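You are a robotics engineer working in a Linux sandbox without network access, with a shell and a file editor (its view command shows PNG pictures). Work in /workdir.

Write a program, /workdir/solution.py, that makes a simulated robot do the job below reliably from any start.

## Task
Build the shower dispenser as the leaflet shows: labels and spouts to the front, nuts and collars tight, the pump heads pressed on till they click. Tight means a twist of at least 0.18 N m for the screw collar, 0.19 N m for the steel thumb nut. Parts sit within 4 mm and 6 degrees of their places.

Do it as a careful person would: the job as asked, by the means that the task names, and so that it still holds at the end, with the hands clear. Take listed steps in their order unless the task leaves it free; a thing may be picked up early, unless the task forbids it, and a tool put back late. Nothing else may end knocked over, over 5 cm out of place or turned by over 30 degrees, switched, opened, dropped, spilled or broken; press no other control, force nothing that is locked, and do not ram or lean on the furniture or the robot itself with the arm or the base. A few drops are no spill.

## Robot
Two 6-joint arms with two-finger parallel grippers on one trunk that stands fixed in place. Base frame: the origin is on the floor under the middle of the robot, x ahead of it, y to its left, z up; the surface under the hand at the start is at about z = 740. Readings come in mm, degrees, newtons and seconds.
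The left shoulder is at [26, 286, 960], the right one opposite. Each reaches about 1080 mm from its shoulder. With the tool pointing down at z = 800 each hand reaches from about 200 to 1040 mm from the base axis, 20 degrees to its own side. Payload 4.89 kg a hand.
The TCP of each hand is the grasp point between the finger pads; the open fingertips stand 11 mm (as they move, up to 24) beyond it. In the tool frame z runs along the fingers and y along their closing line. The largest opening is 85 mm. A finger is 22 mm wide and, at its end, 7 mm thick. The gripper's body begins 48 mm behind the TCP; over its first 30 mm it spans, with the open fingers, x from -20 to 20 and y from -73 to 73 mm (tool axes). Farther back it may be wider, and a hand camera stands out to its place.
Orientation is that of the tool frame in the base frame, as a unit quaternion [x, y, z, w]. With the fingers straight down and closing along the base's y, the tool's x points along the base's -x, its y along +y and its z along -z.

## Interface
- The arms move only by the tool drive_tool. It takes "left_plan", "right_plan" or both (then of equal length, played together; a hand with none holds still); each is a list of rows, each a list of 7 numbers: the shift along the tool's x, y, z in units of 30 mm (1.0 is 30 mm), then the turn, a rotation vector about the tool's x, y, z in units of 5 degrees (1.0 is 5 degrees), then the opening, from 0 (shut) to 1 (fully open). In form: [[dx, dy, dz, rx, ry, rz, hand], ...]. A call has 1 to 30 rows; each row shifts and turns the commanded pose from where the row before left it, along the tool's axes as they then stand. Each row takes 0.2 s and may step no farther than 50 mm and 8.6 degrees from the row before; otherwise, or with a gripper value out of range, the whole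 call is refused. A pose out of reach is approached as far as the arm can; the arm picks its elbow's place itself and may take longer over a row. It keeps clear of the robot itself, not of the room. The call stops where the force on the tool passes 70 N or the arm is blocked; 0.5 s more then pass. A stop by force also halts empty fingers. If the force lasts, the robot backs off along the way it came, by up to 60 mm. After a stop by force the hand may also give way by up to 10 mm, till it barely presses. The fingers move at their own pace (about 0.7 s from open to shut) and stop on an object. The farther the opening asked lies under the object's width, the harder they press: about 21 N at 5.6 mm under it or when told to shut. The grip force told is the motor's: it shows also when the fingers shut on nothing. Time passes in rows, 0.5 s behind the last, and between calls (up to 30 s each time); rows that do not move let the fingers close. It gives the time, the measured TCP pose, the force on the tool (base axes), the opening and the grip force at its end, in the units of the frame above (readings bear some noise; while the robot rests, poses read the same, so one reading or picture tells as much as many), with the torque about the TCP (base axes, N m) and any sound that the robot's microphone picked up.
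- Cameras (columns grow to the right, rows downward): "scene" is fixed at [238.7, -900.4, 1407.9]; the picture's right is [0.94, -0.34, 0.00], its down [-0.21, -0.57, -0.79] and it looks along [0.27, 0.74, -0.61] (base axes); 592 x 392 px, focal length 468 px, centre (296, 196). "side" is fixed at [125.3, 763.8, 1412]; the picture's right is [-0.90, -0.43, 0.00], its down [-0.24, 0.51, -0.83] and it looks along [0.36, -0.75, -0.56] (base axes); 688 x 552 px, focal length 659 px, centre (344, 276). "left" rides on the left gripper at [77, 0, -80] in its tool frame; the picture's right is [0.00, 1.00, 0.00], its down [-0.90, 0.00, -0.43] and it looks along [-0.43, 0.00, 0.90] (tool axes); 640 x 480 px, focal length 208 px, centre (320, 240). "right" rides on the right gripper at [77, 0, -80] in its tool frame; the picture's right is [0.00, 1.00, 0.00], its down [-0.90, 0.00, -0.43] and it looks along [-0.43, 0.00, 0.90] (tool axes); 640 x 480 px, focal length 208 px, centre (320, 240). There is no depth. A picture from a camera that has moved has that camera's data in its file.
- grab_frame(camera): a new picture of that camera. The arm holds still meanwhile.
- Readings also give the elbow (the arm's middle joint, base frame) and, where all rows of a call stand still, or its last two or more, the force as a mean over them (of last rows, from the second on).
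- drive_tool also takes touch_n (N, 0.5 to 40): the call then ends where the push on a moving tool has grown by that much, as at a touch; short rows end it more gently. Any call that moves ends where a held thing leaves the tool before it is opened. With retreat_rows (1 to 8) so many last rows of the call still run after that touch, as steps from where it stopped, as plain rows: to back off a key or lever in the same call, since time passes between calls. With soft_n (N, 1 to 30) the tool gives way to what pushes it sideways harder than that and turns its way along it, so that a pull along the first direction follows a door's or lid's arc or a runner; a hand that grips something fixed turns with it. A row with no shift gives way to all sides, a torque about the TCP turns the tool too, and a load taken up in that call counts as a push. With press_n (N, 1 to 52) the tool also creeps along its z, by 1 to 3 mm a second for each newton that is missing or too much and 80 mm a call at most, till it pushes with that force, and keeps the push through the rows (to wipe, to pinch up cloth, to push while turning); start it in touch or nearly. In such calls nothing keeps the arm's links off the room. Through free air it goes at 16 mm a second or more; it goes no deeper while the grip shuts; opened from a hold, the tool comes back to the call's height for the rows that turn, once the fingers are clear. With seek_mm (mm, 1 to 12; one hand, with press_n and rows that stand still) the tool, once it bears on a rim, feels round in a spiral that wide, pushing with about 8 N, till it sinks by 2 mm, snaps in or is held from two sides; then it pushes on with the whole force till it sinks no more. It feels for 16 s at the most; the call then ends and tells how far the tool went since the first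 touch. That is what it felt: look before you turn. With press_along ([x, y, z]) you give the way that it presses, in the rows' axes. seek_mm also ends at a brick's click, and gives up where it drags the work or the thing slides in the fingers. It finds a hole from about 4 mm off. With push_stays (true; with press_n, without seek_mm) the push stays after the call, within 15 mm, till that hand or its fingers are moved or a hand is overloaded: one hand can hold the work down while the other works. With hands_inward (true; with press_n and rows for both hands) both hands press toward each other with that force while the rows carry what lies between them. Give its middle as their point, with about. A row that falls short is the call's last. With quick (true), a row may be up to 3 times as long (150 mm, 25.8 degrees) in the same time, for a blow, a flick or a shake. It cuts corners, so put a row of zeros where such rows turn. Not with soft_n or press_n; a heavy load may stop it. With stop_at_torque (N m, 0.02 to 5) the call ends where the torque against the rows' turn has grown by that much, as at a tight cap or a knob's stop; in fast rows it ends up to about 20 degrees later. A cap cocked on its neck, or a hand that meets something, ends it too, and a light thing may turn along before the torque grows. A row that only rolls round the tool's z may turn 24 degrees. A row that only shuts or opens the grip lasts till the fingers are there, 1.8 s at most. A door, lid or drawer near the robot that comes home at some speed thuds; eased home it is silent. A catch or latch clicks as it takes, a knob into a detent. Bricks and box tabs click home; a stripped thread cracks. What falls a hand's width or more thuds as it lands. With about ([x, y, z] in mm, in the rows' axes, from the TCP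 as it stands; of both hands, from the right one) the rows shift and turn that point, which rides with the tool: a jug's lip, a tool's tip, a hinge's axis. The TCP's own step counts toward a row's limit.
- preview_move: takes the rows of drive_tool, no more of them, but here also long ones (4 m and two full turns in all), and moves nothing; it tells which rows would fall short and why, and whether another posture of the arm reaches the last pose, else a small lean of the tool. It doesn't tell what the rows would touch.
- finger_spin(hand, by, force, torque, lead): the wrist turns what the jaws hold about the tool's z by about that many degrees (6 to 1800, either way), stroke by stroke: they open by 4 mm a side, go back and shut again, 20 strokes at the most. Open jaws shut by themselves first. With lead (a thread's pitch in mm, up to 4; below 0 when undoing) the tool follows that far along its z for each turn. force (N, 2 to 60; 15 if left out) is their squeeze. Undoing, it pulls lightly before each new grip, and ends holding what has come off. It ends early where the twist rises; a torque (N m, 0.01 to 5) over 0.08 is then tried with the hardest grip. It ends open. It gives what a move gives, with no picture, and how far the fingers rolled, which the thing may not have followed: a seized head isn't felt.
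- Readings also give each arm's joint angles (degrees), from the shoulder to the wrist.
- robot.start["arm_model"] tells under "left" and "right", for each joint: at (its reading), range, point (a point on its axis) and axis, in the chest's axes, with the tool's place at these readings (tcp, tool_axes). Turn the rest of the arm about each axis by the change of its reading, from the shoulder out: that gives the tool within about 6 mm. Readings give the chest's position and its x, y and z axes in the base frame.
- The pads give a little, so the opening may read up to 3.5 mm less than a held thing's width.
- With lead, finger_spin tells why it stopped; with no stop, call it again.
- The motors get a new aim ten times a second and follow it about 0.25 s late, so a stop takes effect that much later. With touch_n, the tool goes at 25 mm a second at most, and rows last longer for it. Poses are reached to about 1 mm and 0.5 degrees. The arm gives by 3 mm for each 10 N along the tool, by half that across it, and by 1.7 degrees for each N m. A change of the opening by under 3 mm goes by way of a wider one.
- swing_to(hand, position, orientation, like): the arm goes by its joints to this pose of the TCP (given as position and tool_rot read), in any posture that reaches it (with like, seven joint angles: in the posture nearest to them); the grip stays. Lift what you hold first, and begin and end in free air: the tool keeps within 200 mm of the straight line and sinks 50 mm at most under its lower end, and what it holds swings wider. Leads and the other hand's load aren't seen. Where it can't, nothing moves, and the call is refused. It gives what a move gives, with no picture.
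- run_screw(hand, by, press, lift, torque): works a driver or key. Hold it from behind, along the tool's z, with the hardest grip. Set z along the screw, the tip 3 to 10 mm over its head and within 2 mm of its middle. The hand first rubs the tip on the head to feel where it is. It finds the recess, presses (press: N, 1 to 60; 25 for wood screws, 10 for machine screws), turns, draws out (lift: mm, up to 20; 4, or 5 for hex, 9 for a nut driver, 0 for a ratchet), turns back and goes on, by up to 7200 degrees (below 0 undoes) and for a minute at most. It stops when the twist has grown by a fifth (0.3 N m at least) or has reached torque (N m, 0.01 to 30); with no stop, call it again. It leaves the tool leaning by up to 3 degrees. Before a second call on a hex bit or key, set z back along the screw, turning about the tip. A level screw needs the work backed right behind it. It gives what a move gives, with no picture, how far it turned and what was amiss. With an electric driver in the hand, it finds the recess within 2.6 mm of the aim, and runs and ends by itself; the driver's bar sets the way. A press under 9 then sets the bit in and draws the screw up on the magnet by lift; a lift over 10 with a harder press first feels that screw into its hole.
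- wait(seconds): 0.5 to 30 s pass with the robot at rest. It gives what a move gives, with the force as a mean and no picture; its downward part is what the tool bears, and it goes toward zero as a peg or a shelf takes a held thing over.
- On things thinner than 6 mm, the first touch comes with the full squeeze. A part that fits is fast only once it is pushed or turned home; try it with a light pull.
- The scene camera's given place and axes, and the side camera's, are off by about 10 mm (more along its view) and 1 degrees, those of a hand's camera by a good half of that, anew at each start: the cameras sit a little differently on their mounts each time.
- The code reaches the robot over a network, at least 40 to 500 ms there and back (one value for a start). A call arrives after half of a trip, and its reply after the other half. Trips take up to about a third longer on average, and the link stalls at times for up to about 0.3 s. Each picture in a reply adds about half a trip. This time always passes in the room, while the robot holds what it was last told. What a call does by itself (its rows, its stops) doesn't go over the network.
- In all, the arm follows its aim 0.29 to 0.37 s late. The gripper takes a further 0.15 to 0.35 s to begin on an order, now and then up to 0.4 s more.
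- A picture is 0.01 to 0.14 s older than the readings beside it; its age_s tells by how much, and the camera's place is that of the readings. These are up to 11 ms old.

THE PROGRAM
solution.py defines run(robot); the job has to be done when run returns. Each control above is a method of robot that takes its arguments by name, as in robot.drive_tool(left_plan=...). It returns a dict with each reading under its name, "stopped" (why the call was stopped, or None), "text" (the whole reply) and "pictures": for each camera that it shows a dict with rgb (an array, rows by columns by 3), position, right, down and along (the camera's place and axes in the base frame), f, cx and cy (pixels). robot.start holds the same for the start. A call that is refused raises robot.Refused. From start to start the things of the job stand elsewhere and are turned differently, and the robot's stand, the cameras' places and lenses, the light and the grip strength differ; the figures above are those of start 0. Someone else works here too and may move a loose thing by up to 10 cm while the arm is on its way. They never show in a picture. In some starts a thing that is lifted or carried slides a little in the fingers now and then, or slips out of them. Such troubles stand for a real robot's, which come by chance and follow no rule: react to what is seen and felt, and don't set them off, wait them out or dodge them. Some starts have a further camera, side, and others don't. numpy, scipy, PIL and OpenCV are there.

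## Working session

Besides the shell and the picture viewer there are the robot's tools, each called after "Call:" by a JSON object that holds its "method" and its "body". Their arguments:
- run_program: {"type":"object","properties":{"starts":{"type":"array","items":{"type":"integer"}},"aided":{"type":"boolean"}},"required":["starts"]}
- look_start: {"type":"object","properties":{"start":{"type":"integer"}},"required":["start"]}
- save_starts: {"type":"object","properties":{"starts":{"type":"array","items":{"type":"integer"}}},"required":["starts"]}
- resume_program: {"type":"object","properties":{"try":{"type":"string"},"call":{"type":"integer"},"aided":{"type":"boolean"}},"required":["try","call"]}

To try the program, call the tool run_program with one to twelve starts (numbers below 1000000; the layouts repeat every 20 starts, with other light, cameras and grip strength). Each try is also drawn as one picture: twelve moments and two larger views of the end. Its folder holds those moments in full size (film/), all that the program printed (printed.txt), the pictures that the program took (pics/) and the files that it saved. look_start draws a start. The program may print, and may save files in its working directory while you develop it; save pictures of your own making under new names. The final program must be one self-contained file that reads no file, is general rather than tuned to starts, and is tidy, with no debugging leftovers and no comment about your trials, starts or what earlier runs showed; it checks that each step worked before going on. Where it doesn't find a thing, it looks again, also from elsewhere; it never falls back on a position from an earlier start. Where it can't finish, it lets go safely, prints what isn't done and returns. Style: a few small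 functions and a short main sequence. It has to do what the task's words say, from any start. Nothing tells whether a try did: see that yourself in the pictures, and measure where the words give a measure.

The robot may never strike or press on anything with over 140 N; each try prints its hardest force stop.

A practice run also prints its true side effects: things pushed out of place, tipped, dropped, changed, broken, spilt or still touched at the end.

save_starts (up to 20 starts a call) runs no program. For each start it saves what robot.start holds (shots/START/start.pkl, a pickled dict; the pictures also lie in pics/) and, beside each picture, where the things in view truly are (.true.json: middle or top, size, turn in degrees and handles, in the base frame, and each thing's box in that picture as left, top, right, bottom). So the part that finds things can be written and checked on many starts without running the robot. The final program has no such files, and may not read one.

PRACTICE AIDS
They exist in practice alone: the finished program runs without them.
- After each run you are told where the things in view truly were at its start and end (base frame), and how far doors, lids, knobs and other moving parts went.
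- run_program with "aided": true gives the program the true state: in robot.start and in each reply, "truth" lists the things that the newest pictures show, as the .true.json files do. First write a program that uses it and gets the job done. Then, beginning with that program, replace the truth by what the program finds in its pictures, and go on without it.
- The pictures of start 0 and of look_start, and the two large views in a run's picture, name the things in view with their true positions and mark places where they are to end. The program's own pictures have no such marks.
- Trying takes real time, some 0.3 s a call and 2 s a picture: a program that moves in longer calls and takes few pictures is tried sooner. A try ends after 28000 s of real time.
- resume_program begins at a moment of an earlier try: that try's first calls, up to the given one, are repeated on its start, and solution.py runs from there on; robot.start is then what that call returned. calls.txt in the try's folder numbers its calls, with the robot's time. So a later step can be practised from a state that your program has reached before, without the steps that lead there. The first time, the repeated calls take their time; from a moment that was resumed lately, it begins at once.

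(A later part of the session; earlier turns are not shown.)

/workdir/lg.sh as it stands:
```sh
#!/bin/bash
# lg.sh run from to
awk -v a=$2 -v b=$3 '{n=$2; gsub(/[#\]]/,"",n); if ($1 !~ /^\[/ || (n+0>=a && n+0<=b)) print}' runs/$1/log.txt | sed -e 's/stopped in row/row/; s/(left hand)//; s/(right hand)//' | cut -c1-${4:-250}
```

View /workdir/runs/029_start180/film.png

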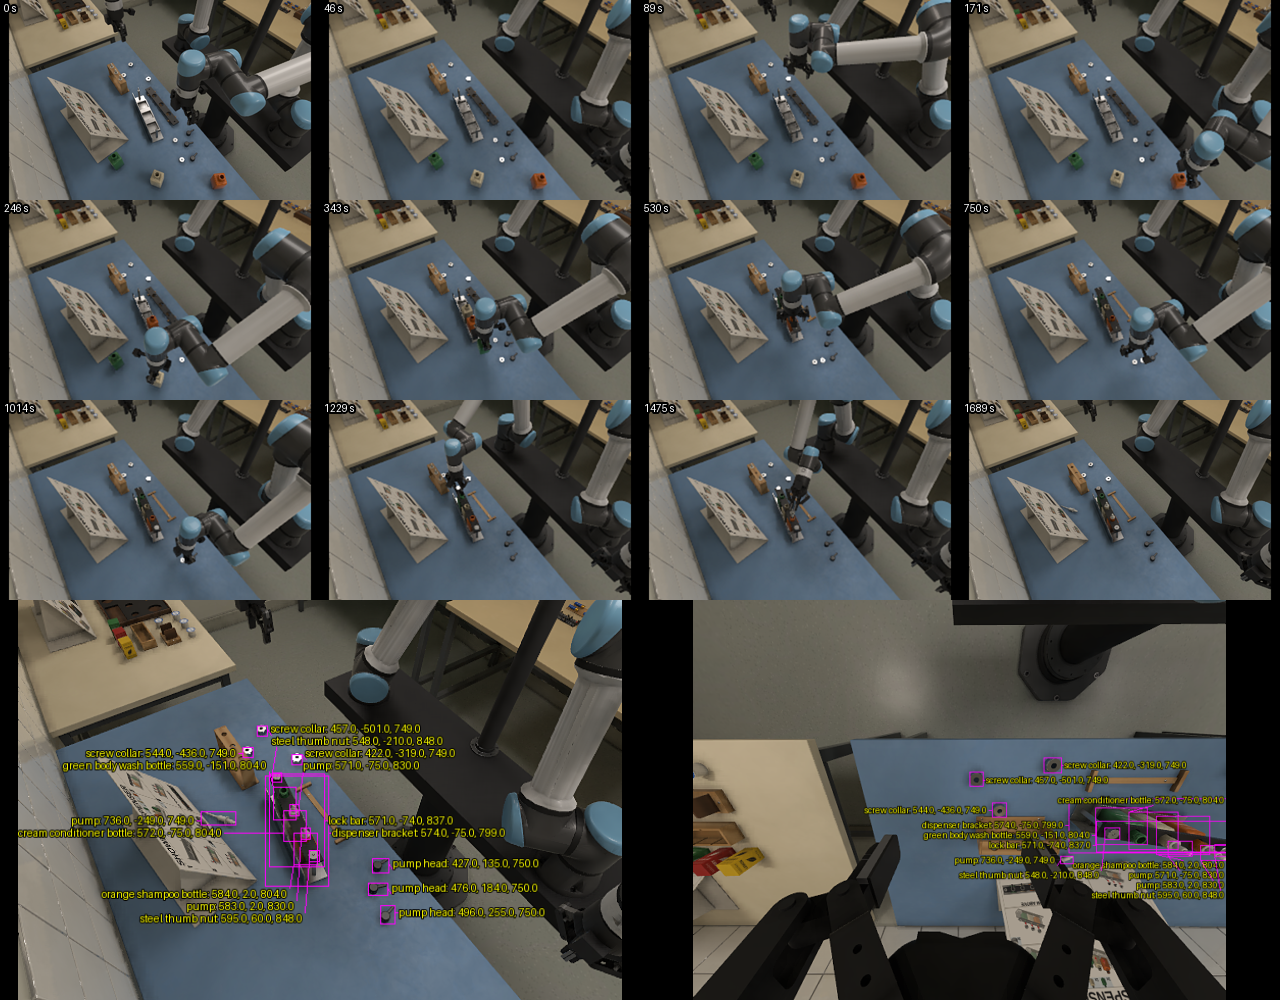

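```bash
cd /workdir; ./lg.sh 029_start180 589 604 260; sed -n 199,228p runs/029_start180/log.txt | grep -v touch_n | cut -c1-240; ls runs/029_start180/; sed -n 590,606p runs/029_start180/calls.txt | cut -c1-200
```

```text
[1654 #589] spot pump r12 True sc 0.02 q 0.68 (561.4,-255.5,743.0 y26.2 t84.4) err[-0.4, 0.0, -0.1] Tyaw 117.0 Ttilt 84
[1654 #589] spot collar r12 True sc 0.7 q 0.64 (421.3,-320.2,740.0 y-87.5 t0.0) err[-0.7, -1.2, 0.0] Tyaw -62.0 Ttilt 0
[1654 #589] spot collar r12 True sc 0.29 q 0.77 (543.4,-436.5,740.0 y-85.8 t0.0) err[-0.6, -0.5, 0.0] Tyaw -85.0 Ttilt 0
[1654 #589] grasp left (-18.0,8.8,123.4 y-30.0 t126.0) w12 hand (666.4,-194.8,773.1 y23.1 t139.8) twist 41
[1659 #591] spot pump r12 True sc 0.29 q 0.78 (560.1,-256.6,743.0 y26.4 t84.4) err[-1.8, -0.8, -0.1] Tyaw 117.0 Ttilt 84
[1663 #593]     l  {'touch_n': 8} [665.8, -196.2, 775.0] F [0.5, -0.5, -1.2] w 24.3 
[1668 #597]     l  {'touch_n': 20} [664.6, -195.7, 783.7] F [-0.3, -0.2, 0.4] w 11.4 
[1677 #602] spot_assembly r8 True sc 0.46 q 0.51 (570.3,-74.4,740.0 y-99.6 t0.0) err[-1.7, 0.2, -0.2] Tyaw -100.0 Ttilt 0
[1681 #603] PRINT Trouble: the pump has left the fingers.
[1681 #603] recover 
[1681 #603] find pump
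[1682 #604]     l  {} [542.2, -137.7, 1012.1] F [0.7, -0.9, 0.1] w 0.2 row 1 : the held thing left the tool; the commanded pose is now the measured one
[1682 #604] PRINT The dispenser is not finished: the left arm fell short: row 1 : the held thing left the tool; the commanded pose is now the measured one. Fitted so far: bar, bottle, bottle, bottle, pump, pump, nut, nut.
[1363 #467] DROP pump (597.5,-196.2,902.5 y-97.4 t0.0)
[1363 #467] PRINT Trouble: the pump was let fall.
[1363 #467] recover 
[1363 #467] find pump
[1374 #473] identify pump 150 q 0.75 (611.3,-247.6,743.3 y65.9 t84.6)  err[-0.4, -0.3, 0.1] Tyaw -177.0 Ttilt 84
[1409 #479] identify pump 30 q 0.76 (611.4,-247.6,742.9 y64.1 t84.5)  err[-0.4, -0.3, -0.2] Tyaw -177.0 Ttilt 84
[1431 #481] spot pump r12 True sc 0.01 q 0.76 (611.0,-247.6,742.9 y63.8 t84.5) err[-0.5, -0.3, -0.2] Tyaw -177.0 Ttilt 84
[1431 #481] spot pump r12 True sc 0.69 q 0.76 (598.8,-340.2,748.0 y-107.1 t0.0) err[-0.2, -0.2, -0.3] Tyaw -90.0 Ttilt 0
[1431 #481] spot collar r12 True sc 0.59 q 0.83 (544.0,-435.9,740.0 y-88.1 t0.0) err[0.0, 0.1, 0.0] Tyaw -85.0 Ttilt 0
[1431 #481] grasp right (-15.0,-8.7,123.1 y30.0 t126.0) w12 hand (662.1,-138.0,772.0 y66.9 t148.7) twist 45
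[1436 #483] spot pump r12 True sc 0.59 q 0.74 (612.2,-248.1,742.9 y64.4 t84.5) err[0.2, -0.7, -0.2] Tyaw -177.0 Ttilt 84
[1455 #495] spot_assembly r8 True sc 0.54 q 0.69 (571.1,-74.7,740.0 y-99.7 t0.0) err[-0.9, -0.1, -0.2] Tyaw -100.0 Ttilt 0
[1458 #497] regard pump slid 0.2 sc 0 q 0.69 w 12.0 in hand [-7.7, 0.1, 15.4] lean x-46.5 y-0.3 turn 30.4 (582.5,2.4,890.3 y5.3 t0.0) err[-1.1, -0.4, -1.0] Tyaw -160.0 Ttilt 0
[1460 #499] regard pump slid 0.0 sc 0 q 0.68 w 12.0 in hand [-7.7, 0.1, 15.4] lean x-46.5 y-0.3 turn 30.4 (584.2,2.6,866.8 y5.3 t0.5) err[-0.7, -0.6, -0.5] Tyaw -160.0 Ttilt 1
[1470 #505] regard pump slid 3.5 sc 0 q 0.62 w 12.0 in hand [-9.1, -0.5, 17.4] lean x-48.1 y-0.3 turn 30.4 (581.2,0.1,811.8 y5.3 t2.9) err[-1.2, -1.3, -0.6] Tyaw -160.0 Ttilt 1
[1476 #511] regard pump slid 0.0 sc 0 q 0.59 w 12.0 in hand [-9.1, -0.5, 17.4] lean x-48.1 y-0.3 turn 30.4 (583.1,1.6,811.1 y5.3 t0.0) err[-0.5, -1.0, -0.2] Tyaw -160.0 Ttilt 3
[1484 #515] offer pump rests 0.6 off 0.5
[1490 #519] spot_assembly r8 True sc 0.65 q 0.58 (571.0,-74.9,740.0 y-99.7 t0.0) err[-1.0, -0.2, -0.2] Tyaw -100.0 Ttilt 0
[1490 #519] confirm pump True sc 0.75 q 0.77 err[1.1, 0.0, -0.3] Tyaw -159.0 Ttilt 0 yaw -99.7
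[1490 #519] install ==== pump light (598.8,-340.2,748.0 y-107.1 t0.0) -> (0.0, 29) (571.0,-74.9,769.0 y-99.7 t0.0)
calls.txt
film
film.png
log.txt
pics
printed.txt
snaps.pkl
solution.py
590 1659.1 s drive_tool
591 1659.5 s grab_frame
592 1661.0 s drive_tool
593 1663.4 s drive_tool
594 1664.5 s drive_tool
595 1666.1 s drive_tool
596 1666.5 s grab_frame
597 1668.4 s drive_tool
598 1671.2 s drive_tool
599 1672.5 s drive_tool
600 1675.8 s drive_tool
601 1677.0 s drive_tool
602 1677.4 s grab_frame
603 1680.6 s drive_tool
604 1681.8 s drive_tool
605 1683.0 s drive_tool
606 1687.3 s drive_tool
```

```bash
cd /workdir; grep -n "DROP\|PRINT\|====" runs/029_start183/log.txt | cut -c1-170; cat mont.py
```

```text
6:[137 #52] install ==== bottle orange (786.0,254.3,740.0 y-110.6 t0.0) -> (-78.0, 8) (608.6,33.8,748.0 y-83.1 t0.0)
26:[202 #87] install ==== bottle cream (692.4,175.8,740.0 y-126.9 t0.0) -> (0.0, 8) (618.3,-43.4,748.0 y-83.2 t0.0)
39:[238 #107] DROP bottle (618.2,-42.1,797.2 y-83.2 t0.0)
40:[238 #107] PRINT Trouble: the bottle was let fall.
62:[372 #154] install ==== bottle green (500.1,350.8,740.0 y-125.9 t0.0) -> (78.0, 8) (627.5,-121.1,748.0 y-83.2 t0.0)
74:[409 #174] DROP bottle (581.3,51.2,882.8 y-65.7 t0.0)
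75:[409 #174] PRINT Trouble: the bottle was let fall.
92:[506 #202] PRINT Trouble: the bottle is held fast.
139:[734 #296] install ==== bar grey (513.7,-99.6,752.0 y-90.0 t0.0) -> (0, 93) (620.0,-47.6,833.0 y-83.5 t0.0)
154:[786 #330] install ==== nut light (697.2,268.1,740.0 y-87.2 t0.0) -> (-137.0, 101) (604.4,88.5,841.0 y-83.5 t0.0)
173:[1013 #368] install ==== nut light (617.1,169.8,740.0 y-86.8 t0.0) -> (137.0, 101) (635.2,-183.8,841.0 y-83.4 t0.0)
194:[1251 #407] install ==== pump light (648.8,-400.0,748.0 y-91.7 t0.0) -> (-78.0, 29) (610.4,30.6,769.0 y-83.4 t0.0)
220:[1321 #451] install ==== pump light (649.0,-339.2,748.0 y-90.1 t0.0) -> (0.0, 29) (619.3,-48.2,769.0 y-83.4 t0.0)
231:[1350 #466] DROP pump (637.5,-172.3,895.1 y-77.1 t0.3)
232:[1350 #466] PRINT Trouble: the pump was let fall.
285:[1616 #566] install ==== pump light (649.0,-461.1,748.0 y-90.6 t0.0) -> (78.0, 29) (627.8,-125.0,769.0 y-83.5 t0.0)
295:[1652 #583] DROP pump (637.9,-119.0,923.5 y-53.1 t0.5)
296:[1652 #583] PRINT Trouble: the pump was let fall.
310:[1741 #607] PRINT Trouble: the pump has left the fingers.
321:[1827 #630] PRINT Trouble: the fingers have missed the pump.
386:[2691 #856] install ==== collar light (507.9,-430.0,740.0 y-87.3 t0.0) -> (-78.0, 108) (610.9,29.9,848.0 y-82.9 t0.0)
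408:[2822 #897] install ==== collar light (550.7,-301.6,740.0 y-87.4 t0.0) -> (0.0, 108) (620.6,-48.4,848.0 y-83.0 t0.0)
416:[2853 #912] DROP collar (600.5,-155.6,906.9 y-75.4 t0.7)
417:[2853 #912] PRINT Trouble: the collar was let fall.
442:[3058 #962] install ==== collar light (593.6,-379.4,740.0 y-83.3 t0.0) -> (78.0, 108) (630.0,-125.6,848.0 y-83.0 t0.0)
462:[3220 #1015] install ==== head grey (484.4,102.8,740.0 y-75.4 t0.0) -> (-78.0, 141) (611.0,29.6,881.0 y-83.0 t0.0)
471:[3246 #1030] DROP head (623.8,40.5,951.0 y-83.0 t0.6)
472:[3246 #1030] PRINT Trouble: the head was let fall.
481:[3334 #1050] PRINT Trouble: no hand can get at the head.
490:[3414 #1069] PRINT Trouble: no hand can get at the head.
499:[3500 #1088] PRINT Trouble: no hand can get at the head.
508:[3580 #1107] PRINT Trouble: no hand can get at the head.
517:[3658 #1126] PRINT Trouble: no hand can get at the head.
526:[3735 #1145] PRINT Trouble: no hand can get at the head.
535:[3809 #1164] PRINT Trouble: no hand can get at the head.
537:[3813 #1166] PRINT The dispenser is not finished: a head could not be fitted. Fitted so far: bar, bottle, bottle, bottle, pump, pump, pump, collar, collar, collar, nu
import sys,cv2,numpy as np
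def mont(files,out,cols=3,scale=1.0,labels=None):
    ims=[cv2.imread(f) if isinstance(f,str) else f for f in files]
    ims=[cv2.resize(i,None,fx=scale,fy=scale,interpolation=cv2.INTER_AREA if scale<1 else cv2.INTER_CUBIC) for i in ims]
    h=max(i.shape[0] for i in ims);w=max(i.shape[1] for i in ims)
    rows=(len(ims)+cols-1)//cols
    M=np.zeros((rows*h,cols*w,3),np.uint8)
    for k,i in enumerate(ims):
        r,c=divmod(k,cols);M[r*h:r*h+i.shape[0],c*w:c*w+i.shape[1]]=i
        lab=labels[k] if labels else (files[k][-28:] if isinstance(files[k],str) else str(k))
        cv2.putText(M,lab,(c*w+3,r*h+14),0,0.45,(0,255,255),1)
    cv2.imwrite(out,M)
if __name__=='__main__':
    mont(sys.argv[4:],sys.argv[1],int(sys.argv[2]),float(sys.argv[3]))
```

```bash
cd /workdir; sed -n 232,386p runs/029_start183/log.txt | grep -v "touch_n\|spot collar" | cut -c1-200
```

```text
[1350 #466] PRINT Trouble: the pump was let fall.
[1350 #466] recover 
[1350 #466] find pump
[1362 #472] identify pump 150 q 0.70 (637.9,-303.2,743.9 y77.4 t84.6)  err[-0.7, -0.3, 0.6] Tyaw -15.0 Ttilt 83
[1394 #478] identify pump 30 q 0.70 (638.0,-302.8,744.3 y78.2 t84.3)  err[-0.8, 0.1, 1.4] Tyaw -15.0 Ttilt 83
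[1416 #480] spot pump r12 True sc 0.01 q 0.7 (637.9,-303.0,744.3 y78.1 t84.3) err[-0.8, -0.1, 1.4] Tyaw -15.0 Ttilt 83
[1416 #480] spot pump r12 True sc 0.56 q 0.77 (649.0,-461.1,748.0 y-90.6 t0.0) err[0.0, -1.1, -0.3] Tyaw -90.0 Ttilt 0
[1416 #480] relay 
[1416 #480] grasp right (-20.9,0.0,80.0 y180.0 t90.0) w15 hand (658.0,-228.1,772.9 y-101.9 t169.8) twist -104
[1426 #483] spot pump r12 True sc 0.45 q 0.71 (638.6,-302.7,744.3 y78.1 t84.3) err[-0.1, 0.2, 1.4] Tyaw -15.0 Ttilt 83
[1440 #491] set_down (453.7,30.7,751.9 y-90.0 t90.0) hand (453.5,-49.3,772.3 y89.9 t180.0) twist 61
[1449 #495] regard pump slid 0.4 sc 0 q 0.61 w 15.0 in hand [41.3, -0.1, 20.7] lean x57.3 y-0.1 turn -180.0 (453.6,30.8,872.9 y-90.0 t89.6) err[-0.4, 0.1, 0.4] Tyaw 179.0 Ttilt 89
[1452 #497] regard pump slid 0.0 sc 0 q 0.66 w 15.0 in hand [41.3, -0.1, 20.9] lean x57.3 y-0.1 turn -180.0 (453.5,31.1,847.9 y-90.0 t90.1) err[-0.5, 0.4, 0.9] Tyaw 179.0 Ttilt 89
[1463 #504] regard pump slid 0.0 sc 0 q 0.66 w 15.0 in hand [41.3, -0.1, 20.8] lean x57.3 y-0.1 turn -180.0 (453.9,30.4,794.0 y-90.0 t89.8) err[-0.1, -0.3, 1.2] Tyaw 179.0 Ttilt 89
[1471 #508] offer pump rests -0.1 off 0.5
[1475 #510] find pump
[1491 #518] identify pump 150 q 0.78 (452.9,30.5,744.4 y-90.0 t85.1)  err[-0.1, 0.1, 1.6] Tyaw 176.0 Ttilt 84
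[1525 #524] identify pump 30 q 0.72 (452.9,30.6,743.9 y-90.1 t84.9)  err[-0.0, 0.1, 1.4] Tyaw 176.0 Ttilt 84
[1555 #530] spot pump r12 True sc 0.04 q 0.82 (452.6,31.2,743.9 y-89.9 t84.9) err[-0.2, 0.7, 1.4] Tyaw 176.0 Ttilt 84
[1555 #530] spot head r12 True sc 0.62 q 0.85 (485.0,103.0,740.0 y-74.2 t0.0) err[-0.2, 0.8, -0.4] Tyaw -74.0 Ttilt 0
[1555 #530] spot head r12 True sc 0.63 q 0.83 (497.8,191.5,740.0 y-91.1 t0.0) err[0.1, 0.8, -0.4] Tyaw -91.0 Ttilt 0
[1555 #530] grasp left (-12.6,-0.0,127.9 y0.0 t144.0) w12 hand (453.4,-95.1,768.0 y-89.9 t131.1) twist -29
[1561 #532] spot pump r12 True sc 0.63 q 0.75 (453.1,30.7,743.9 y-89.9 t84.9) err[0.4, 0.2, 1.4] Tyaw 176.0 Ttilt 84
[1582 #545] spot_assembly r8 True sc 0.46 q 0.69 (619.3,-47.2,740.0 y-83.5 t0.0) err[-0.7, 1.0, -0.2] Tyaw -83.0 Ttilt 0
[1585 #547] regard pump slid 0.1 sc 0 q 0.72 w 11.4 in hand [-6.5, -0.2, 13.5] lean x-34.0 y-0.3 turn -0.3 (617.7,-48.0,890.3 y-83.4 t0.8) err[-0.2, 1.1, -0.0] Tyaw 154.0 Ttilt 1
[1587 #549] regard pump slid 0.2 sc 0 q 0.65 w 11.4 in hand [-6.5, -0.2, 13.9] lean x-34.0 y-0.3 turn -0.3 (619.2,-47.3,866.7 y-83.4 t0.9) err[0.3, 0.7, 0.4] Tyaw 154.0 Ttilt 1
[1601 #558] regard pump slid 0.2 sc 0 q 0.61 w 11.4 in hand [-6.5, -0.2, 13.5] lean x-34.0 y-0.3 turn -0.3 (618.6,-47.0,811.7 y-83.4 t0.8) err[-0.2, 1.0, 0.4] Tyaw 154.0 Ttilt 1
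[1609 #562] offer pump rests 0.5 off 0.9
[1616 #566] spot_assembly r8 True sc 0.63 q 0.63 (618.9,-47.5,740.0 y-83.5 t0.0) err[-1.1, 0.7, -0.2] Tyaw -83.0 Ttilt 0
[1616 #566] confirm pump True sc 0.66 q 0.76 err[-0.1, -0.5, -0.3] Tyaw 154.0 Ttilt 0 yaw -83.5
[1616 #566] install ==== pump light (649.0,-461.1,748.0 y-90.6 t0.0) -> (78.0, 29) (627.8,-125.0,769.0 y-83.5 t0.0)
[1628 #571] spot pump r12 True sc 0.61 q 0.7 (649.0,-459.4,748.0 y-90.2 t0.0) err[0.0, 0.6, -0.3] Tyaw -90.0 Ttilt 0
[1628 #571] grasp right (0.0,0.0,121.0 y75.0 t180.0) w12 hand (649.0,-459.4,869.0 y-15.2 t180.0) twist 2
[1634 #573] spot pump r12 True sc 0.65 q 0.81 (649.1,-459.8,748.0 y-89.6 t0.0) err[0.1, 0.2, -0.3] Tyaw -90.0 Ttilt 0
[1652 #583]     r  {} [638.4, -119.2, 1045.2] F [0.9, 0.2, -0.6] w 37.6 heard: thud
[1652 #583] DROP pump (637.9,-119.0,923.5 y-53.1 t0.5)
[1652 #583] PRINT Trouble: the pump was let fall.
[1652 #583] recover 
[1652 #583] find pump
[1664 #589] identify pump 150 q 0.67 (651.2,-157.8,752.3 y-89.2 t89.6)  err[-0.0, 0.5, 1.7] Tyaw 0.0 Ttilt 89
[1697 #595] identify pump 30 q 0.65 (650.6,-157.7,752.5 y-88.7 t90.0)  err[0.0, 0.6, 1.6] Tyaw 0.0 Ttilt 89
[1718 #597] spot pump r12 True sc 0.02 q 0.69 (650.7,-157.6,752.5 y-89.0 t90.0) err[-0.2, 0.7, 1.6] Tyaw 0.0 Ttilt 89
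[1718 #597] relay 
[1718 #597] grasp right (-18.6,10.7,110.5 y-30.0 t90.0) w12 hand (663.4,-267.8,771.2 y-89.0 t150.1) twist -91
[1726 #599] spot pump r12 True sc 0.65 q 0.68 (653.2,-157.2,752.5 y-89.9 t90.0) err[1.3, 1.1, 1.6] Tyaw 0.0 Ttilt 89
[1739 #606] set_down (484.1,-82.6,751.9 y120.0 t90.0) hand (428.8,14.1,773.7 y119.8 t180.0) twist 84
[1741 #607]     r  {} [663.0, -267.9, 879.0] F [-0.1, 0.0, 0.4] w 0.0 heard: thud | stopped in row 1 (right hand): the held thing left the tool; the commanded pose is now the measured one
[1741 #607] PRINT Trouble: the pump has left the fingers.
[1741 #607] recover 
[1745 #609] find pump
[1755 #615] identify pump 150 q 0.35 (583.4,-295.8,743.6 y61.0 t84.1)  err[-16.3, -28.1, -1.2] Tyaw -29.0 Ttilt 89
[1789 #621] identify pump 30 q 0.69 (657.1,-161.3,752.2 y-118.3 t89.9)  err[-0.7, 0.2, 1.2] Tyaw -29.0 Ttilt 89
[1810 #623] spot pump r12 True sc 0.03 q 0.72 (656.6,-161.2,752.2 y-118.2 t89.9) err[-1.1, 0.3, 1.2] Tyaw -29.0 Ttilt 89
[1810 #623] relay 
[1810 #623] grasp right (-19.8,-10.7,110.5 y-150.0 t90.0) w12 hand (594.0,-253.0,771.4 y61.9 t146.6) twist 54
[1818 #625] spot pump r12 True sc 0.51 q 0.64 (656.2,-161.2,752.2 y-118.1 t89.9) err[-1.4, 0.2, 1.2] Tyaw -29.0 Ttilt 89
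[1827 #630] PRINT Trouble: the fingers have missed the pump.
[1827 #630] recover 
[1832 #632] find pump
[1846 #638] identify pump 150 q 0.38 (595.5,-301.6,768.1 y64.6 t101.5)  err[-16.0, -33.9, 5.0] Tyaw -25.0 Ttilt 89
[1882 #644] identify pump 30 q 0.44 (665.4,-158.4,766.5 y-117.5 t97.1)  err[1.9, 1.5, 7.9] Tyaw -25.0 Ttilt 89
[1916 #650] identify pump 150 q 0.68 (662.6,-159.0,752.3 y-114.6 t89.8)  err[0.3, -0.2, 1.5] Tyaw -25.0 Ttilt 89
[1954 #657] identify pump 30 q 0.63 (662.0,-159.4,751.8 y-114.6 t89.8)  err[-0.2, -0.6, 1.1] Tyaw -25.0 Ttilt 89
[1989 #665] identify pump 150 q 0.39 (633.6,-252.1,755.5 y80.7 t97.8)  err[6.2, 21.3, -3.6] Tyaw -25.0 Ttilt 89
[2027 #672] identify pump 30 q 0.64 (662.0,-159.4,750.8 y-114.7 t89.2)  err[-0.2, -0.6, 0.7] Tyaw -25.0 Ttilt 89
[2063 #680] identify pump 150 q 0.23 (321.1,-0.2,755.3 y-0.3 t100.1)  err[-229.2, -30.4, -85.3] Tyaw -53.0 Ttilt 0
[2100 #687] identify pump 150 q 0.30 (837.4,-89.9,735.9 y56.7 t66.7)  err[249.3, 3.5, -70.1] Tyaw 154.0 Ttilt 0
[2138 #693] identify pump 30 q 0.28 (841.1,-81.6,755.1 y54.7 t79.9)  err[256.8, 14.0, -64.2] Tyaw 154.0 Ttilt 0
[2175 #701] identify pump 150 q 0.21 (321.1,-357.5,754.7 y-0.1 t100.7)  err[-256.3, -143.6, -7.5] Tyaw -25.0 Ttilt 89
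[2213 #708] identify pump 150 q 0.17 (850.7,-370.7,754.8 y161.6 t75.1)  err[159.5, -134.2, 19.4] Tyaw -25.0 Ttilt 89
[2253 #717] identify pump 150 q 0.24 (403.2,90.9,736.9 y86.0 t84.4)  err[-202.6, 121.1, -87.2] Tyaw -53.0 Ttilt 0
[2292 #724] identify pump 150 q 0.30 (679.8,232.1,808.4 y177.9 t126.6)  err[21.1, 204.7, -57.8] Tyaw -53.0 Ttilt 0
[2331 #731] identify pump 30 q 0.28 (681.7,162.0,740.3 y132.6 t87.3)  err[30.7, 176.7, -86.9] Tyaw -53.0 Ttilt 0
[2366 #739] identify pump 150 q 0.24 (579.5,623.5,782.5 y176.3 t89.6)  err[-91.1, 597.3, -47.1] Tyaw -53.0 Ttilt 0
[2404 #746] identify pump 150 q 0.26 (959.5,640.8,783.6 y171.0 t97.8)  err[290.1, 620.3, -54.7] Tyaw -53.0 Ttilt 0
[2439 #753] identify pump 30 q 0.22 (815.7,689.4,757.2 y-10.7 t70.9)  err[262.0, 648.8, -52.9] Tyaw -53.0 Ttilt 0
[2471 #760] spot pump r12 True sc 0.04 q 0.69 (662.2,-159.0,750.8 y-114.8 t89.2) err[-0.0, -0.2, 0.7] Tyaw -25.0 Ttilt 89
[2471 #760] relay 
[2471 #760] grasp left (-18.9,-10.2,86.5 y30.0 t108.0) w15 hand (620.0,-234.4,772.3 y-114.3 t153.4) twist -67
[2491 #766] spot pump r12 True sc 0.51 q 0.84 (663.7,-159.2,750.8 y-115.3 t89.2) err[0.9, -0.1, 0.7] Tyaw -25.0 Ttilt 89
[2508 #776] set_down (438.0,28.6,751.9 y-75.0 t90.0) hand (459.4,-53.4,773.6 y-75.1 t162.0) twist -32
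[2514 #780] regard pump slid 0.4 sc 0 q 0.38 w 14.8 in hand [-41.2, 0.4, 10.7] lean x-54.5 y0.1 turn 30.5 (438.1,28.9,874.5 y-74.9 t90.0) err[-2.1, 9.3, 13.5] Tyaw -24.0 Ttilt 59
[2524 #788] regard pump slid 0.1 sc 0 q 0.38 w 14.8 in hand [-41.2, 0.4, 10.5] lean x-54.5 y0.1 turn 30.5 (437.8,28.9,848.4 y-75.0 t90.0) err[-2.4, 9.3, 13.4] Tyaw -24.0 Ttilt 60
[2535 #795] regard pump slid 0.0 sc 0 q 0.36 w 14.8 in hand [-41.2, 0.4, 10.4] lean x-54.5 y0.1 turn 30.5 (437.9,28.4,793.8 y-75.0 t89.9) err[-2.3, 9.8, 13.8] Tyaw -24.0 Ttilt 60
[2543 #799] offer pump rests 1.6 off 0.2
[2547 #801] find pump
[2567 #811] identify pump 150 q 0.73 (439.7,22.6,743.8 y-75.3 t85.0)  err[0.0, 0.1, 1.1] Tyaw 6.0 Ttilt 84
[2603 #817] identify pump 30 q 0.74 (439.6,22.7,744.1 y-75.3 t85.1)  err[-0.1, 0.2, 1.3] Tyaw 6.0 Ttilt 84
[2626 #819] spot pump r12 True sc 0.05 q 0.69 (439.6,22.3,744.1 y-75.2 t85.1) err[0.0, -0.2, 1.3] Tyaw 6.0 Ttilt 84
[2626 #819] spot head r12 True sc 0.48 q 0.77 (484.4,102.8,740.0 y-75.4 t0.0) err[-0.9, 0.9, -0.4] Tyaw -74.0 Ttilt 0
[2626 #819] spot head r12 True sc 0.29 q 0.83 (498.0,193.5,740.0 y-89.4 t0.0) err[0.3, 2.4, -0.4] Tyaw -91.0 Ttilt 0
[2626 #819] grasp right (-12.6,0.0,127.9 y-0.0 t144.0) w12 hand (471.8,-99.9,767.7 y-75.2 t130.9) twist -70
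[2633 #821] spot pump r12 True sc 0.29 q 0.71 (439.8,22.8,744.1 y-75.1 t85.1) err[0.4, 0.3, 1.3] Tyaw 6.0 Ttilt 84
[2651 #832] spot_assembly r8 True sc 0.52 q 0.56 (621.0,-48.0,740.0 y-82.8 t0.0) err[-0.0, 0.2, -0.2] Tyaw -83.0 Ttilt 0
[2655 #834] regard pump slid 0.4 sc 0 q 0.56 w 11.6 in hand [-6.4, -0.3, 13.3] lean x-33.4 y-0.1 turn -0.3 (631.5,-125.7,890.1 y-82.9 t0.0) err[0.6, 1.5, -0.2] Tyaw -50.0 Ttilt 1
[2657 #836] regard pump slid 0.1 sc 0 q 0.59 w 11.6 in hand [-6.4, -0.3, 13.4] lean x-33.4 y-0.1 turn -0.3 (631.4,-125.8,866.8 y-82.5 t0.0) err[0.0, 1.1, 0.5] Tyaw -49.0 Ttilt 1
[2675 #848] regard pump slid 0.0 sc 0 q 0.53 w 11.6 in hand [-6.4, -0.3, 13.4] lean x-33.4 y-0.1 turn -0.3 (631.2,-126.4,810.7 y-83.0 t0.0) err[0.2, 0.7, 0.4] Tyaw -50.0 Ttilt 1
[2683 #852] offer pump rests 0.6 off 1.2
[2691 #856] spot_assembly r8 True sc 0.58 q 0.47 (620.6,-47.5,740.0 y-82.9 t0.0) err[-0.5, 0.8, -0.2] Tyaw -83.0 Ttilt 0
[2691 #856] confirm pump True sc 0.7 q 0.72 err[-1.8, 1.1, -0.3] Tyaw -50.0 Ttilt 0 yaw -82.9
[2691 #856] install ==== collar light (507.9,-430.0,740.0 y-87.3 t0.0) -> (-78.0, 108) (610.9,29.9,848.0 y-82.9 t0.0)
```

```bash
cd /workdir; ls runs/029_start180/pics | tail -5; python mont.py v/a.png 2 1 runs/029_start180/pics/591_left.png runs/029_start180/pics/596_left.png runs/029_start180/pics/602_left.png runs/029_start180/pics/497_right.png
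```

```text
648_left.png
653_left.json
653_left.png
659_left.json
659_left.png[ WARN:0@0.018] global loadsave.cpp:275 findDecoder imread_('runs/029_start180/pics/591_left.png'): can't open/read file: check file path/integrity
[ WARN:0@0.018] global loadsave.cpp:275 findDecoder imread_('runs/029_start180/pics/596_left.png'): can't open/read file: check file path/integrity
[ WARN:0@0.018] global loadsave.cpp:275 findDecoder imread_('runs/029_start180/pics/602_left.png'): can't open/read file: check file path/integrity
[ WARN:0@0.018] global loadsave.cpp:275 findDecoder imread_('runs/029_start180/pics/497_right.png'): can't open/read file: check file path/integrity
Traceback (most recent call last):
  File "/workdir/mont.py", line 14, in <module>
    mont(sys.argv[4:],sys.argv[1],int(sys.argv[2]),float(sys.argv[3]))
    ~~~~^^^^^^^^^^^^^^^^^^^^^^^^^^^^^^^^^^^^^^^^^^^^^^^^^^^^^^^^^^^^^^
  File "/workdir/mont.py", line 4, in mont
    ims=[cv2.resize(i,None,fx=scale,fy=scale,interpolation=cv2.INTER_AREA if scale<1 else cv2.INTER_CUBIC) for i in ims]
         ~~~~~~~~~~^^^^^^^^^^^^^^^^^^^^^^^^^^^^^^^^^^^^^^^^^^^^^^^^^^^^^^^^^^^^^^^^^^^^^^^^^^^^^^^^^^^^^^^
cv2.error: OpenCV(4.12.0) /io/opencv/modules/imgproc/src/resize.cpp:4208: error: (-215:Assertion failed) !ssize.empty() in function 'resize'
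```

```bash
cd /workdir; cat tv.py | head -60; ls runs/029_start180/pics/*.png | tail -22; grep grab runs/029_start180/calls.txt | tail -12
```

```text
from data import *
import sol as S, time
from mont import mont
def toolof(pic):
    M=np.array([[0,1,0],[-.9028,0,-.4301],[-.4301,0,.9028]]).T
    C=np.eye(4);C[:3,:3]=M;C[:3,3]=[77,0,-80]
    G=np.eye(4);G[:3]=np.column_stack([pic[k] for k in('right','down','along','position')]);return G@np.linalg.inv(C)
def true_things(T):
    O=[]
    for t in T:
        n=t['name'];k=[k for k in('bracket','bottle','bar','nut','collar','head','pump','leaflet') if k in n][0]
        P=S.frame(*t['centre'][:2],t['foot_top_z'][0],t['yaw'])
        if k=='head': P=P@S.frame(0,11.7)
        if k=='bracket': P=P@S.frame(0,-2)
        if k in S.SHAPES: O.append(S.Thing(k,P,n.split()[0] if k=='bottle' else 'grey'))
    return O
def overlay(view,rgb,things,focus=None,others=(),size=480):
    U=[];
    for t in things:
        E=S.apply(t.pose,t.shape.outline(S.apply(S.inv(t.pose),view.eye))[:,0]);E=E[view.sees(E,[t,*others])];U.append(view.project(E))
    U=np.vstack(U)
    if not len(U): return None
    a=np.maximum(U.min(0)-12,0).astype(int);b=(U.max(0)+12).astype(int);im=rgb[a[1]:b[1],a[0]:b[0],::-1]
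    z=min(size/im.shape[1],size*.75/im.shape[0]);im=cv2.resize((255*(im/255)**.7).astype(np.uint8),None,fx=z,fy=z,interpolation=cv2.INTER_CUBIC)
    for q in U: cv2.circle(im,tuple(((q-a+.5)*z).astype(int).tolist()),1,(0,0,255),-1)
    return im
if __name__=='__main__':
    H={}
    for s in range(1,21):
        V,T=survey(s);TT=true_things(T);bar0=[t for t in TT if t.kind=='bar'][0]
        for o in(0,12):
            t0=time.time();m=S.rough_mount([v['pic'] for v in V[o:o+8]]);m0=m.copy()
            vs=[S.View(v['pic'],m,toolof(v['pic']),v['w']) for v in V[o:o+8]]
            sc,p=S.scan(S.SHAPES['bar'],'grey',vs[:4],S.frame(550,0,752),(250,250),np.arange(-110,-69,2),1)[0]
            bar=S.Thing('bar',p);S.fit(bar,vs,[],S.ON_TABLE+(0,0,0,1,1,1),mount=m,reaches=(8,6,4,3));q=S.fit(bar,vs,[],S.ON_TABLE+(1,1,1,1,1,1),mount=m)
            H[s,V[o]['arm']]=m
            print(s,V[o]['arm'][0],f'{sc:.2f} q {q:.2f}',(m-m0).round(2),(bar.pose[:2,3]-bar0.pose[:2,3]).round(2),round(S.yaw_of(bar.pose)-S.yaw_of(bar0.pose),2),f'{time.time()-t0:.1f}s')
    pickle.dump(H,open('H1.pkl','wb'))
def views(s):
    H=pickle.load(open('H1.pkl','rb'));V,T=survey(s)
    for v in V: v['view']=S.View(v['pic']|dict(tool=toolof(v['pic']),width=v['w']),H[s,v['arm']])
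    return V,true_things(T)
runs/029_start180/pics/574_right.png
runs/029_start180/pics/577_right.png
runs/029_start180/pics/579_right.png
runs/029_start180/pics/585_right.png
runs/029_start180/pics/591_right.png
runs/029_start180/pics/593_right.png
runs/029_start180/pics/597_right.png
runs/029_start180/pics/603_right.png
runs/029_start180/pics/611_right.png
runs/029_start180/pics/615_right.png
runs/029_start180/pics/617_right.png
runs/029_start180/pics/623_right.png
runs/029_start180/pics/629_right.png
runs/029_start180/pics/631_right.png
runs/029_start180/pics/633_right.png
runs/029_start180/pics/635_right.png
runs/029_start180/pics/637_right.png
runs/029_start180/pics/639_right.png
runs/029_start180/pics/646_left.png
runs/029_start180/pics/648_left.png
runs/029_start180/pics/653_left.png
runs/029_start180/pics/659_left.png
561 1561.5 s grab_frame
567 1570.1 s grab_frame
573 1583.0 s grab_frame
575 1587.0 s grab_frame
577 1591.1 s grab_frame
579 1614.9 s grab_frame
581 1618.9 s grab_frame
583 1622.9 s grab_frame
589 1654.1 s grab_frame
591 1659.5 s grab_frame
596 1666.5 s grab_frame
602 1677.4 s grab_frame
```

```bash
cd /workdir; python mont.py v/a.png 2 1 runs/029_start180/pics/646_left.png runs/029_start180/pics/648_left.png runs/029_start180/pics/653_left.png runs/029_start180/pics/659_left.png
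```

```text
(no output)
```

View /workdir/v/a.png

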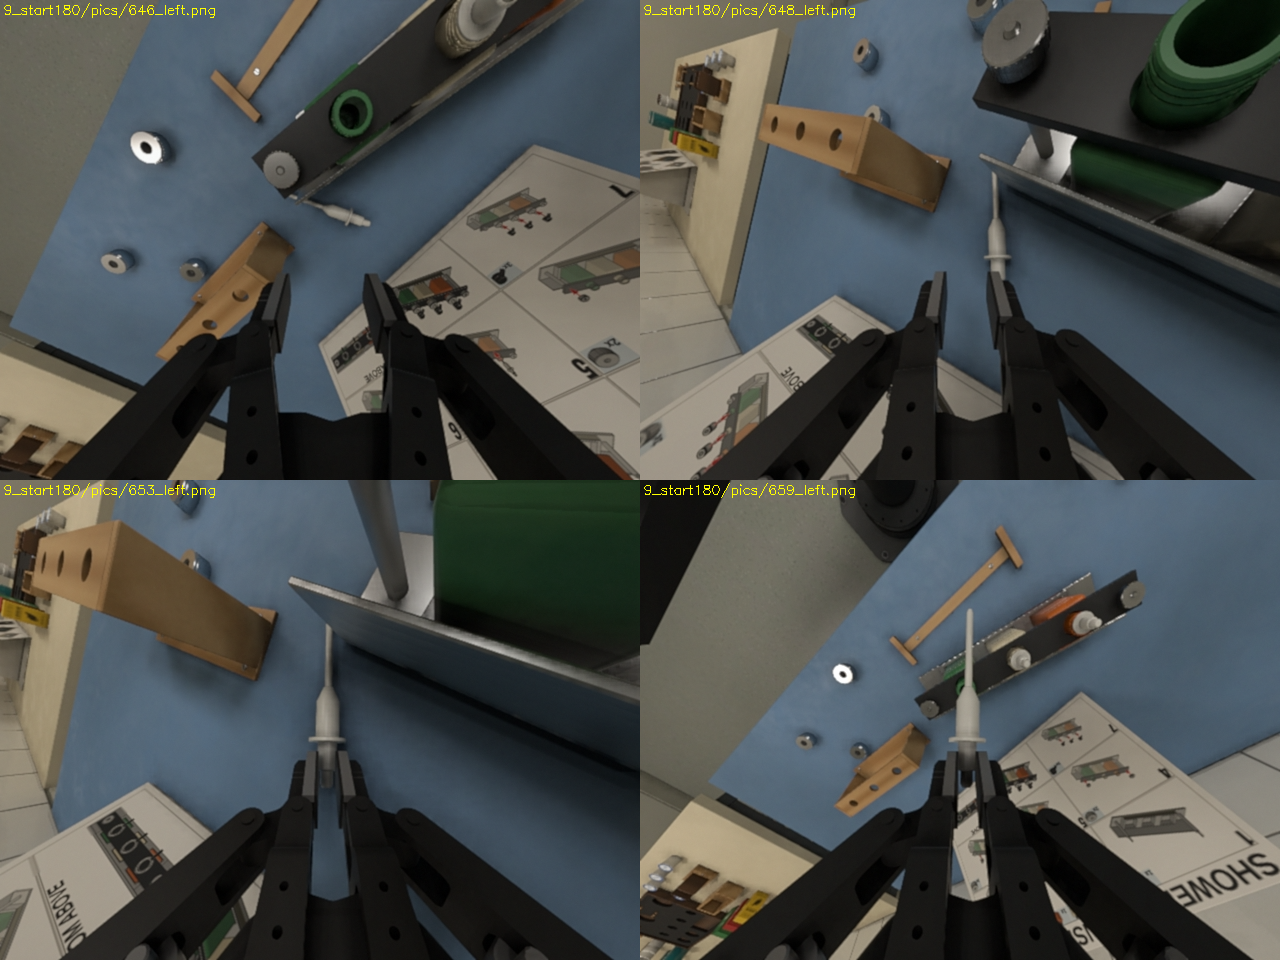

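```bash
cd /workdir; sed -n 462,492p runs/029_start183/log.txt | grep -v "touch_n\|spot collar" | cut -c1-200; echo; sed -n 62,139p runs/029_start183/log.txt | grep -v "spot \(collar\|head\|nut\)" | cut -c1-200 | sed -n 12,36p
```

```text
[3220 #1015] install ==== head grey (484.4,102.8,740.0 y-75.4 t0.0) -> (-78.0, 141) (611.0,29.6,881.0 y-83.0 t0.0)
[3227 #1018] spot head r12 True sc 0.58 q 0.92 (484.8,102.8,740.0 y-73.8 t0.0) err[-0.4, 0.6, -0.4] Tyaw -74.0 Ttilt 0
[3227 #1018] spot head r12 True sc 0.47 q 0.79 (497.2,191.5,740.0 y-91.5 t0.0) err[-0.5, 0.8, -0.4] Tyaw -91.0 Ttilt 0
[3227 #1018] spot head r12 True sc 0.31 q 0.8 (609.3,237.4,740.0 y38.7 t0.0) err[1.6, 1.3, -0.3] Tyaw 41.0 Ttilt 0
[3227 #1018] grasp right (0.0,0.0,26.6 y120.0 t180.0) w24 hand (484.8,102.8,766.6 y46.2 t180.0) twist 7
[3230 #1020] spot head r12 True sc 0.69 q 0.87 (484.9,103.0,740.0 y-74.1 t0.0) err[-0.3, 0.8, -0.4] Tyaw -74.0 Ttilt 0
[3246 #1030]     r  {} [623.1, 40.0, 977.9] F [-0.7, -0.9, 0.7] w 49.0 heard: thud
[3246 #1030] DROP head (623.8,40.5,951.0 y-83.0 t0.6)
[3246 #1030] PRINT Trouble: the head was let fall.
[3246 #1030] recover 
[3246 #1030] find head
[3266 #1039] identify head 150 q 0.78 (561.9,57.7,753.4 y89.9 t91.1)  err[-0.3, -0.7, 1.1] Tyaw -178.0 Ttilt 90
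[3307 #1046] identify head 30 q 0.81 (562.2,58.1,752.4 y93.1 t90.4)  err[-0.7, 0.4, -0.8] Tyaw -178.0 Ttilt 90
[3334 #1050] spot head r12 True sc 0.07 q 0.81 (562.3,58.5,752.4 y92.9 t90.4) err[-0.5, 0.7, -0.8] Tyaw -178.0 Ttilt 90
[3334 #1050] spot head r12 True sc 0.65 q 0.85 (497.6,191.7,740.0 y-91.0 t0.0) err[-0.1, 0.9, -0.4] Tyaw -91.0 Ttilt 0
[3334 #1050] spot head r12 True sc 0.58 q 0.94 (608.0,236.1,740.0 y41.6 t0.0) err[0.8, 0.3, -0.3] Tyaw 41.0 Ttilt 0
[3334 #1050] relay 
[3334 #1050] PRINT Trouble: no hand can get at the head.
[3334 #1050] recover 
[3338 #1052] find head
[3350 #1058] identify head 150 q 0.86 (562.0,58.3,752.9 y92.5 t91.0)  err[-0.8, 0.5, -0.2] Tyaw -178.0 Ttilt 90
[3389 #1065] identify head 30 q 0.81 (562.3,58.3,752.4 y92.9 t91.1)  err[-0.6, 0.5, -0.8] Tyaw -178.0 Ttilt 90
[3414 #1069] spot head r12 True sc 0.07 q 0.8 (562.3,58.4,752.4 y92.9 t91.1) err[-0.6, 0.7, -0.8] Tyaw -178.0 Ttilt 90
[3414 #1069] spot head r12 True sc 0.68 q 0.91 (497.7,191.7,740.0 y-90.6 t0.0) err[0.0, 0.8, -0.4] Tyaw -91.0 Ttilt 0
[3414 #1069] spot head r12 True sc 0.62 q 0.92 (607.9,236.0,740.0 y41.1 t0.0) err[0.6, 0.2, -0.3] Tyaw 41.0 Ttilt 0
[3414 #1069] relay 
[3414 #1069] PRINT Trouble: no hand can get at the head.
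[3414 #1069] recover 
[3418 #1071] find head

[409 #174] PRINT Trouble: the bottle was let fall.
[409 #174] recover 
[409 #174] find bottle
[420 #180] identify bottle 150 q 0.74 (549.0,188.0,763.9 y-49.1 t84.5)  err[0.9, 0.9, -0.7] Tyaw -83.0 Ttilt 86
[456 #186] identify bottle 30 q 0.77 (547.8,187.4,764.6 y-48.5 t85.2)  err[0.2, 0.6, -0.7] Tyaw -83.0 Ttilt 86
[483 #190] spot_assembly r8 True sc 0.78 q 0.65 (618.5,-43.2,740.0 y-83.2 t0.0) err[0.5, 1.1, -0.2] Tyaw -83.0 Ttilt 0
[487 #193] spot bottle r12 True sc 0.78 q 0.84 (548.0,188.1,764.6 y-48.9 t85.2) err[0.1, 1.1, -0.7] Tyaw -83.0 Ttilt 86
[487 #193] relay 
[487 #193] grasp left (-15.1,-0.0,50.9 y-0.0 t126.0) w50 hand (581.5,151.7,783.9 y-48.9 t148.6) twist -28
[494 #195] spot bottle r12 True sc 0.63 q 0.77 (547.0,186.3,764.6 y-47.6 t85.2) err[0.0, 0.1, -0.7] Tyaw -83.0 Ttilt 86
[500 #198]     l  {'touch_n': 8} [580.9, 150.1, 784.9] F [1.0, 0.4, 0.3] w 62.4 
[506 #202]     l  {'touch_n': 20} [581.7, 151.0, 786.0] F [-2.9, 6.8, 7.5] w 50.0 stopped in row 1 (left hand): TOUCH
[506 #202] PRINT Trouble: the bottle is held fast.
[506 #202] recover 
[511 #204] find bottle
[523 #210] identify bottle 150 q 0.82 (547.1,187.1,765.7 y-48.3 t86.3)  err[-0.3, 0.4, -0.7] Tyaw -83.0 Ttilt 86
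[559 #216] identify bottle 30 q 0.80 (546.7,186.5,765.4 y-47.8 t86.3)  err[-0.4, 0.1, -1.0] Tyaw -83.0 Ttilt 86
[583 #220] spot_assembly r8 True sc 0.78 q 0.67 (618.3,-43.3,740.0 y-83.1 t0.0) err[0.2, 0.9, -0.2] Tyaw -83.0 Ttilt 0
[587 #223] spot bottle r12 True sc 0.78 q 0.89 (547.5,186.9,765.4 y-48.4 t86.3) err[-0.0, 0.2, -1.0] Tyaw -83.0 Ttilt 86
[587 #223] relay 
[587 #223] grasp right (-15.1,0.0,50.9 y0.0 t126.0) w50 hand (581.6,150.6,783.7 y-48.4 t147.5) twist -74
[603 #228] spot bottle r12 True sc 0.66 q 0.69 (548.5,187.6,765.4 y-48.8 t86.3) err[0.6, 0.5, -1.0] Tyaw -83.0 Ttilt 86
[610 #231]     r  {'touch_n': 8} [582.6, 151.8, 787.6] F [0.8, 0.6, 0.5] w 62.6 stopped in row 10 (right hand): TOUCH
[624 #241]     r  {'touch_n': 20} [581.1, 149.4, 787.1] F [-3.6, 9.3, 0.3] w 50.1 
[625 #242] set_down (453.7,270.0,740.0 y75.0 t0.0) hand (449.3,254.7,791.3 y75.0 t126.2) twist 21
```

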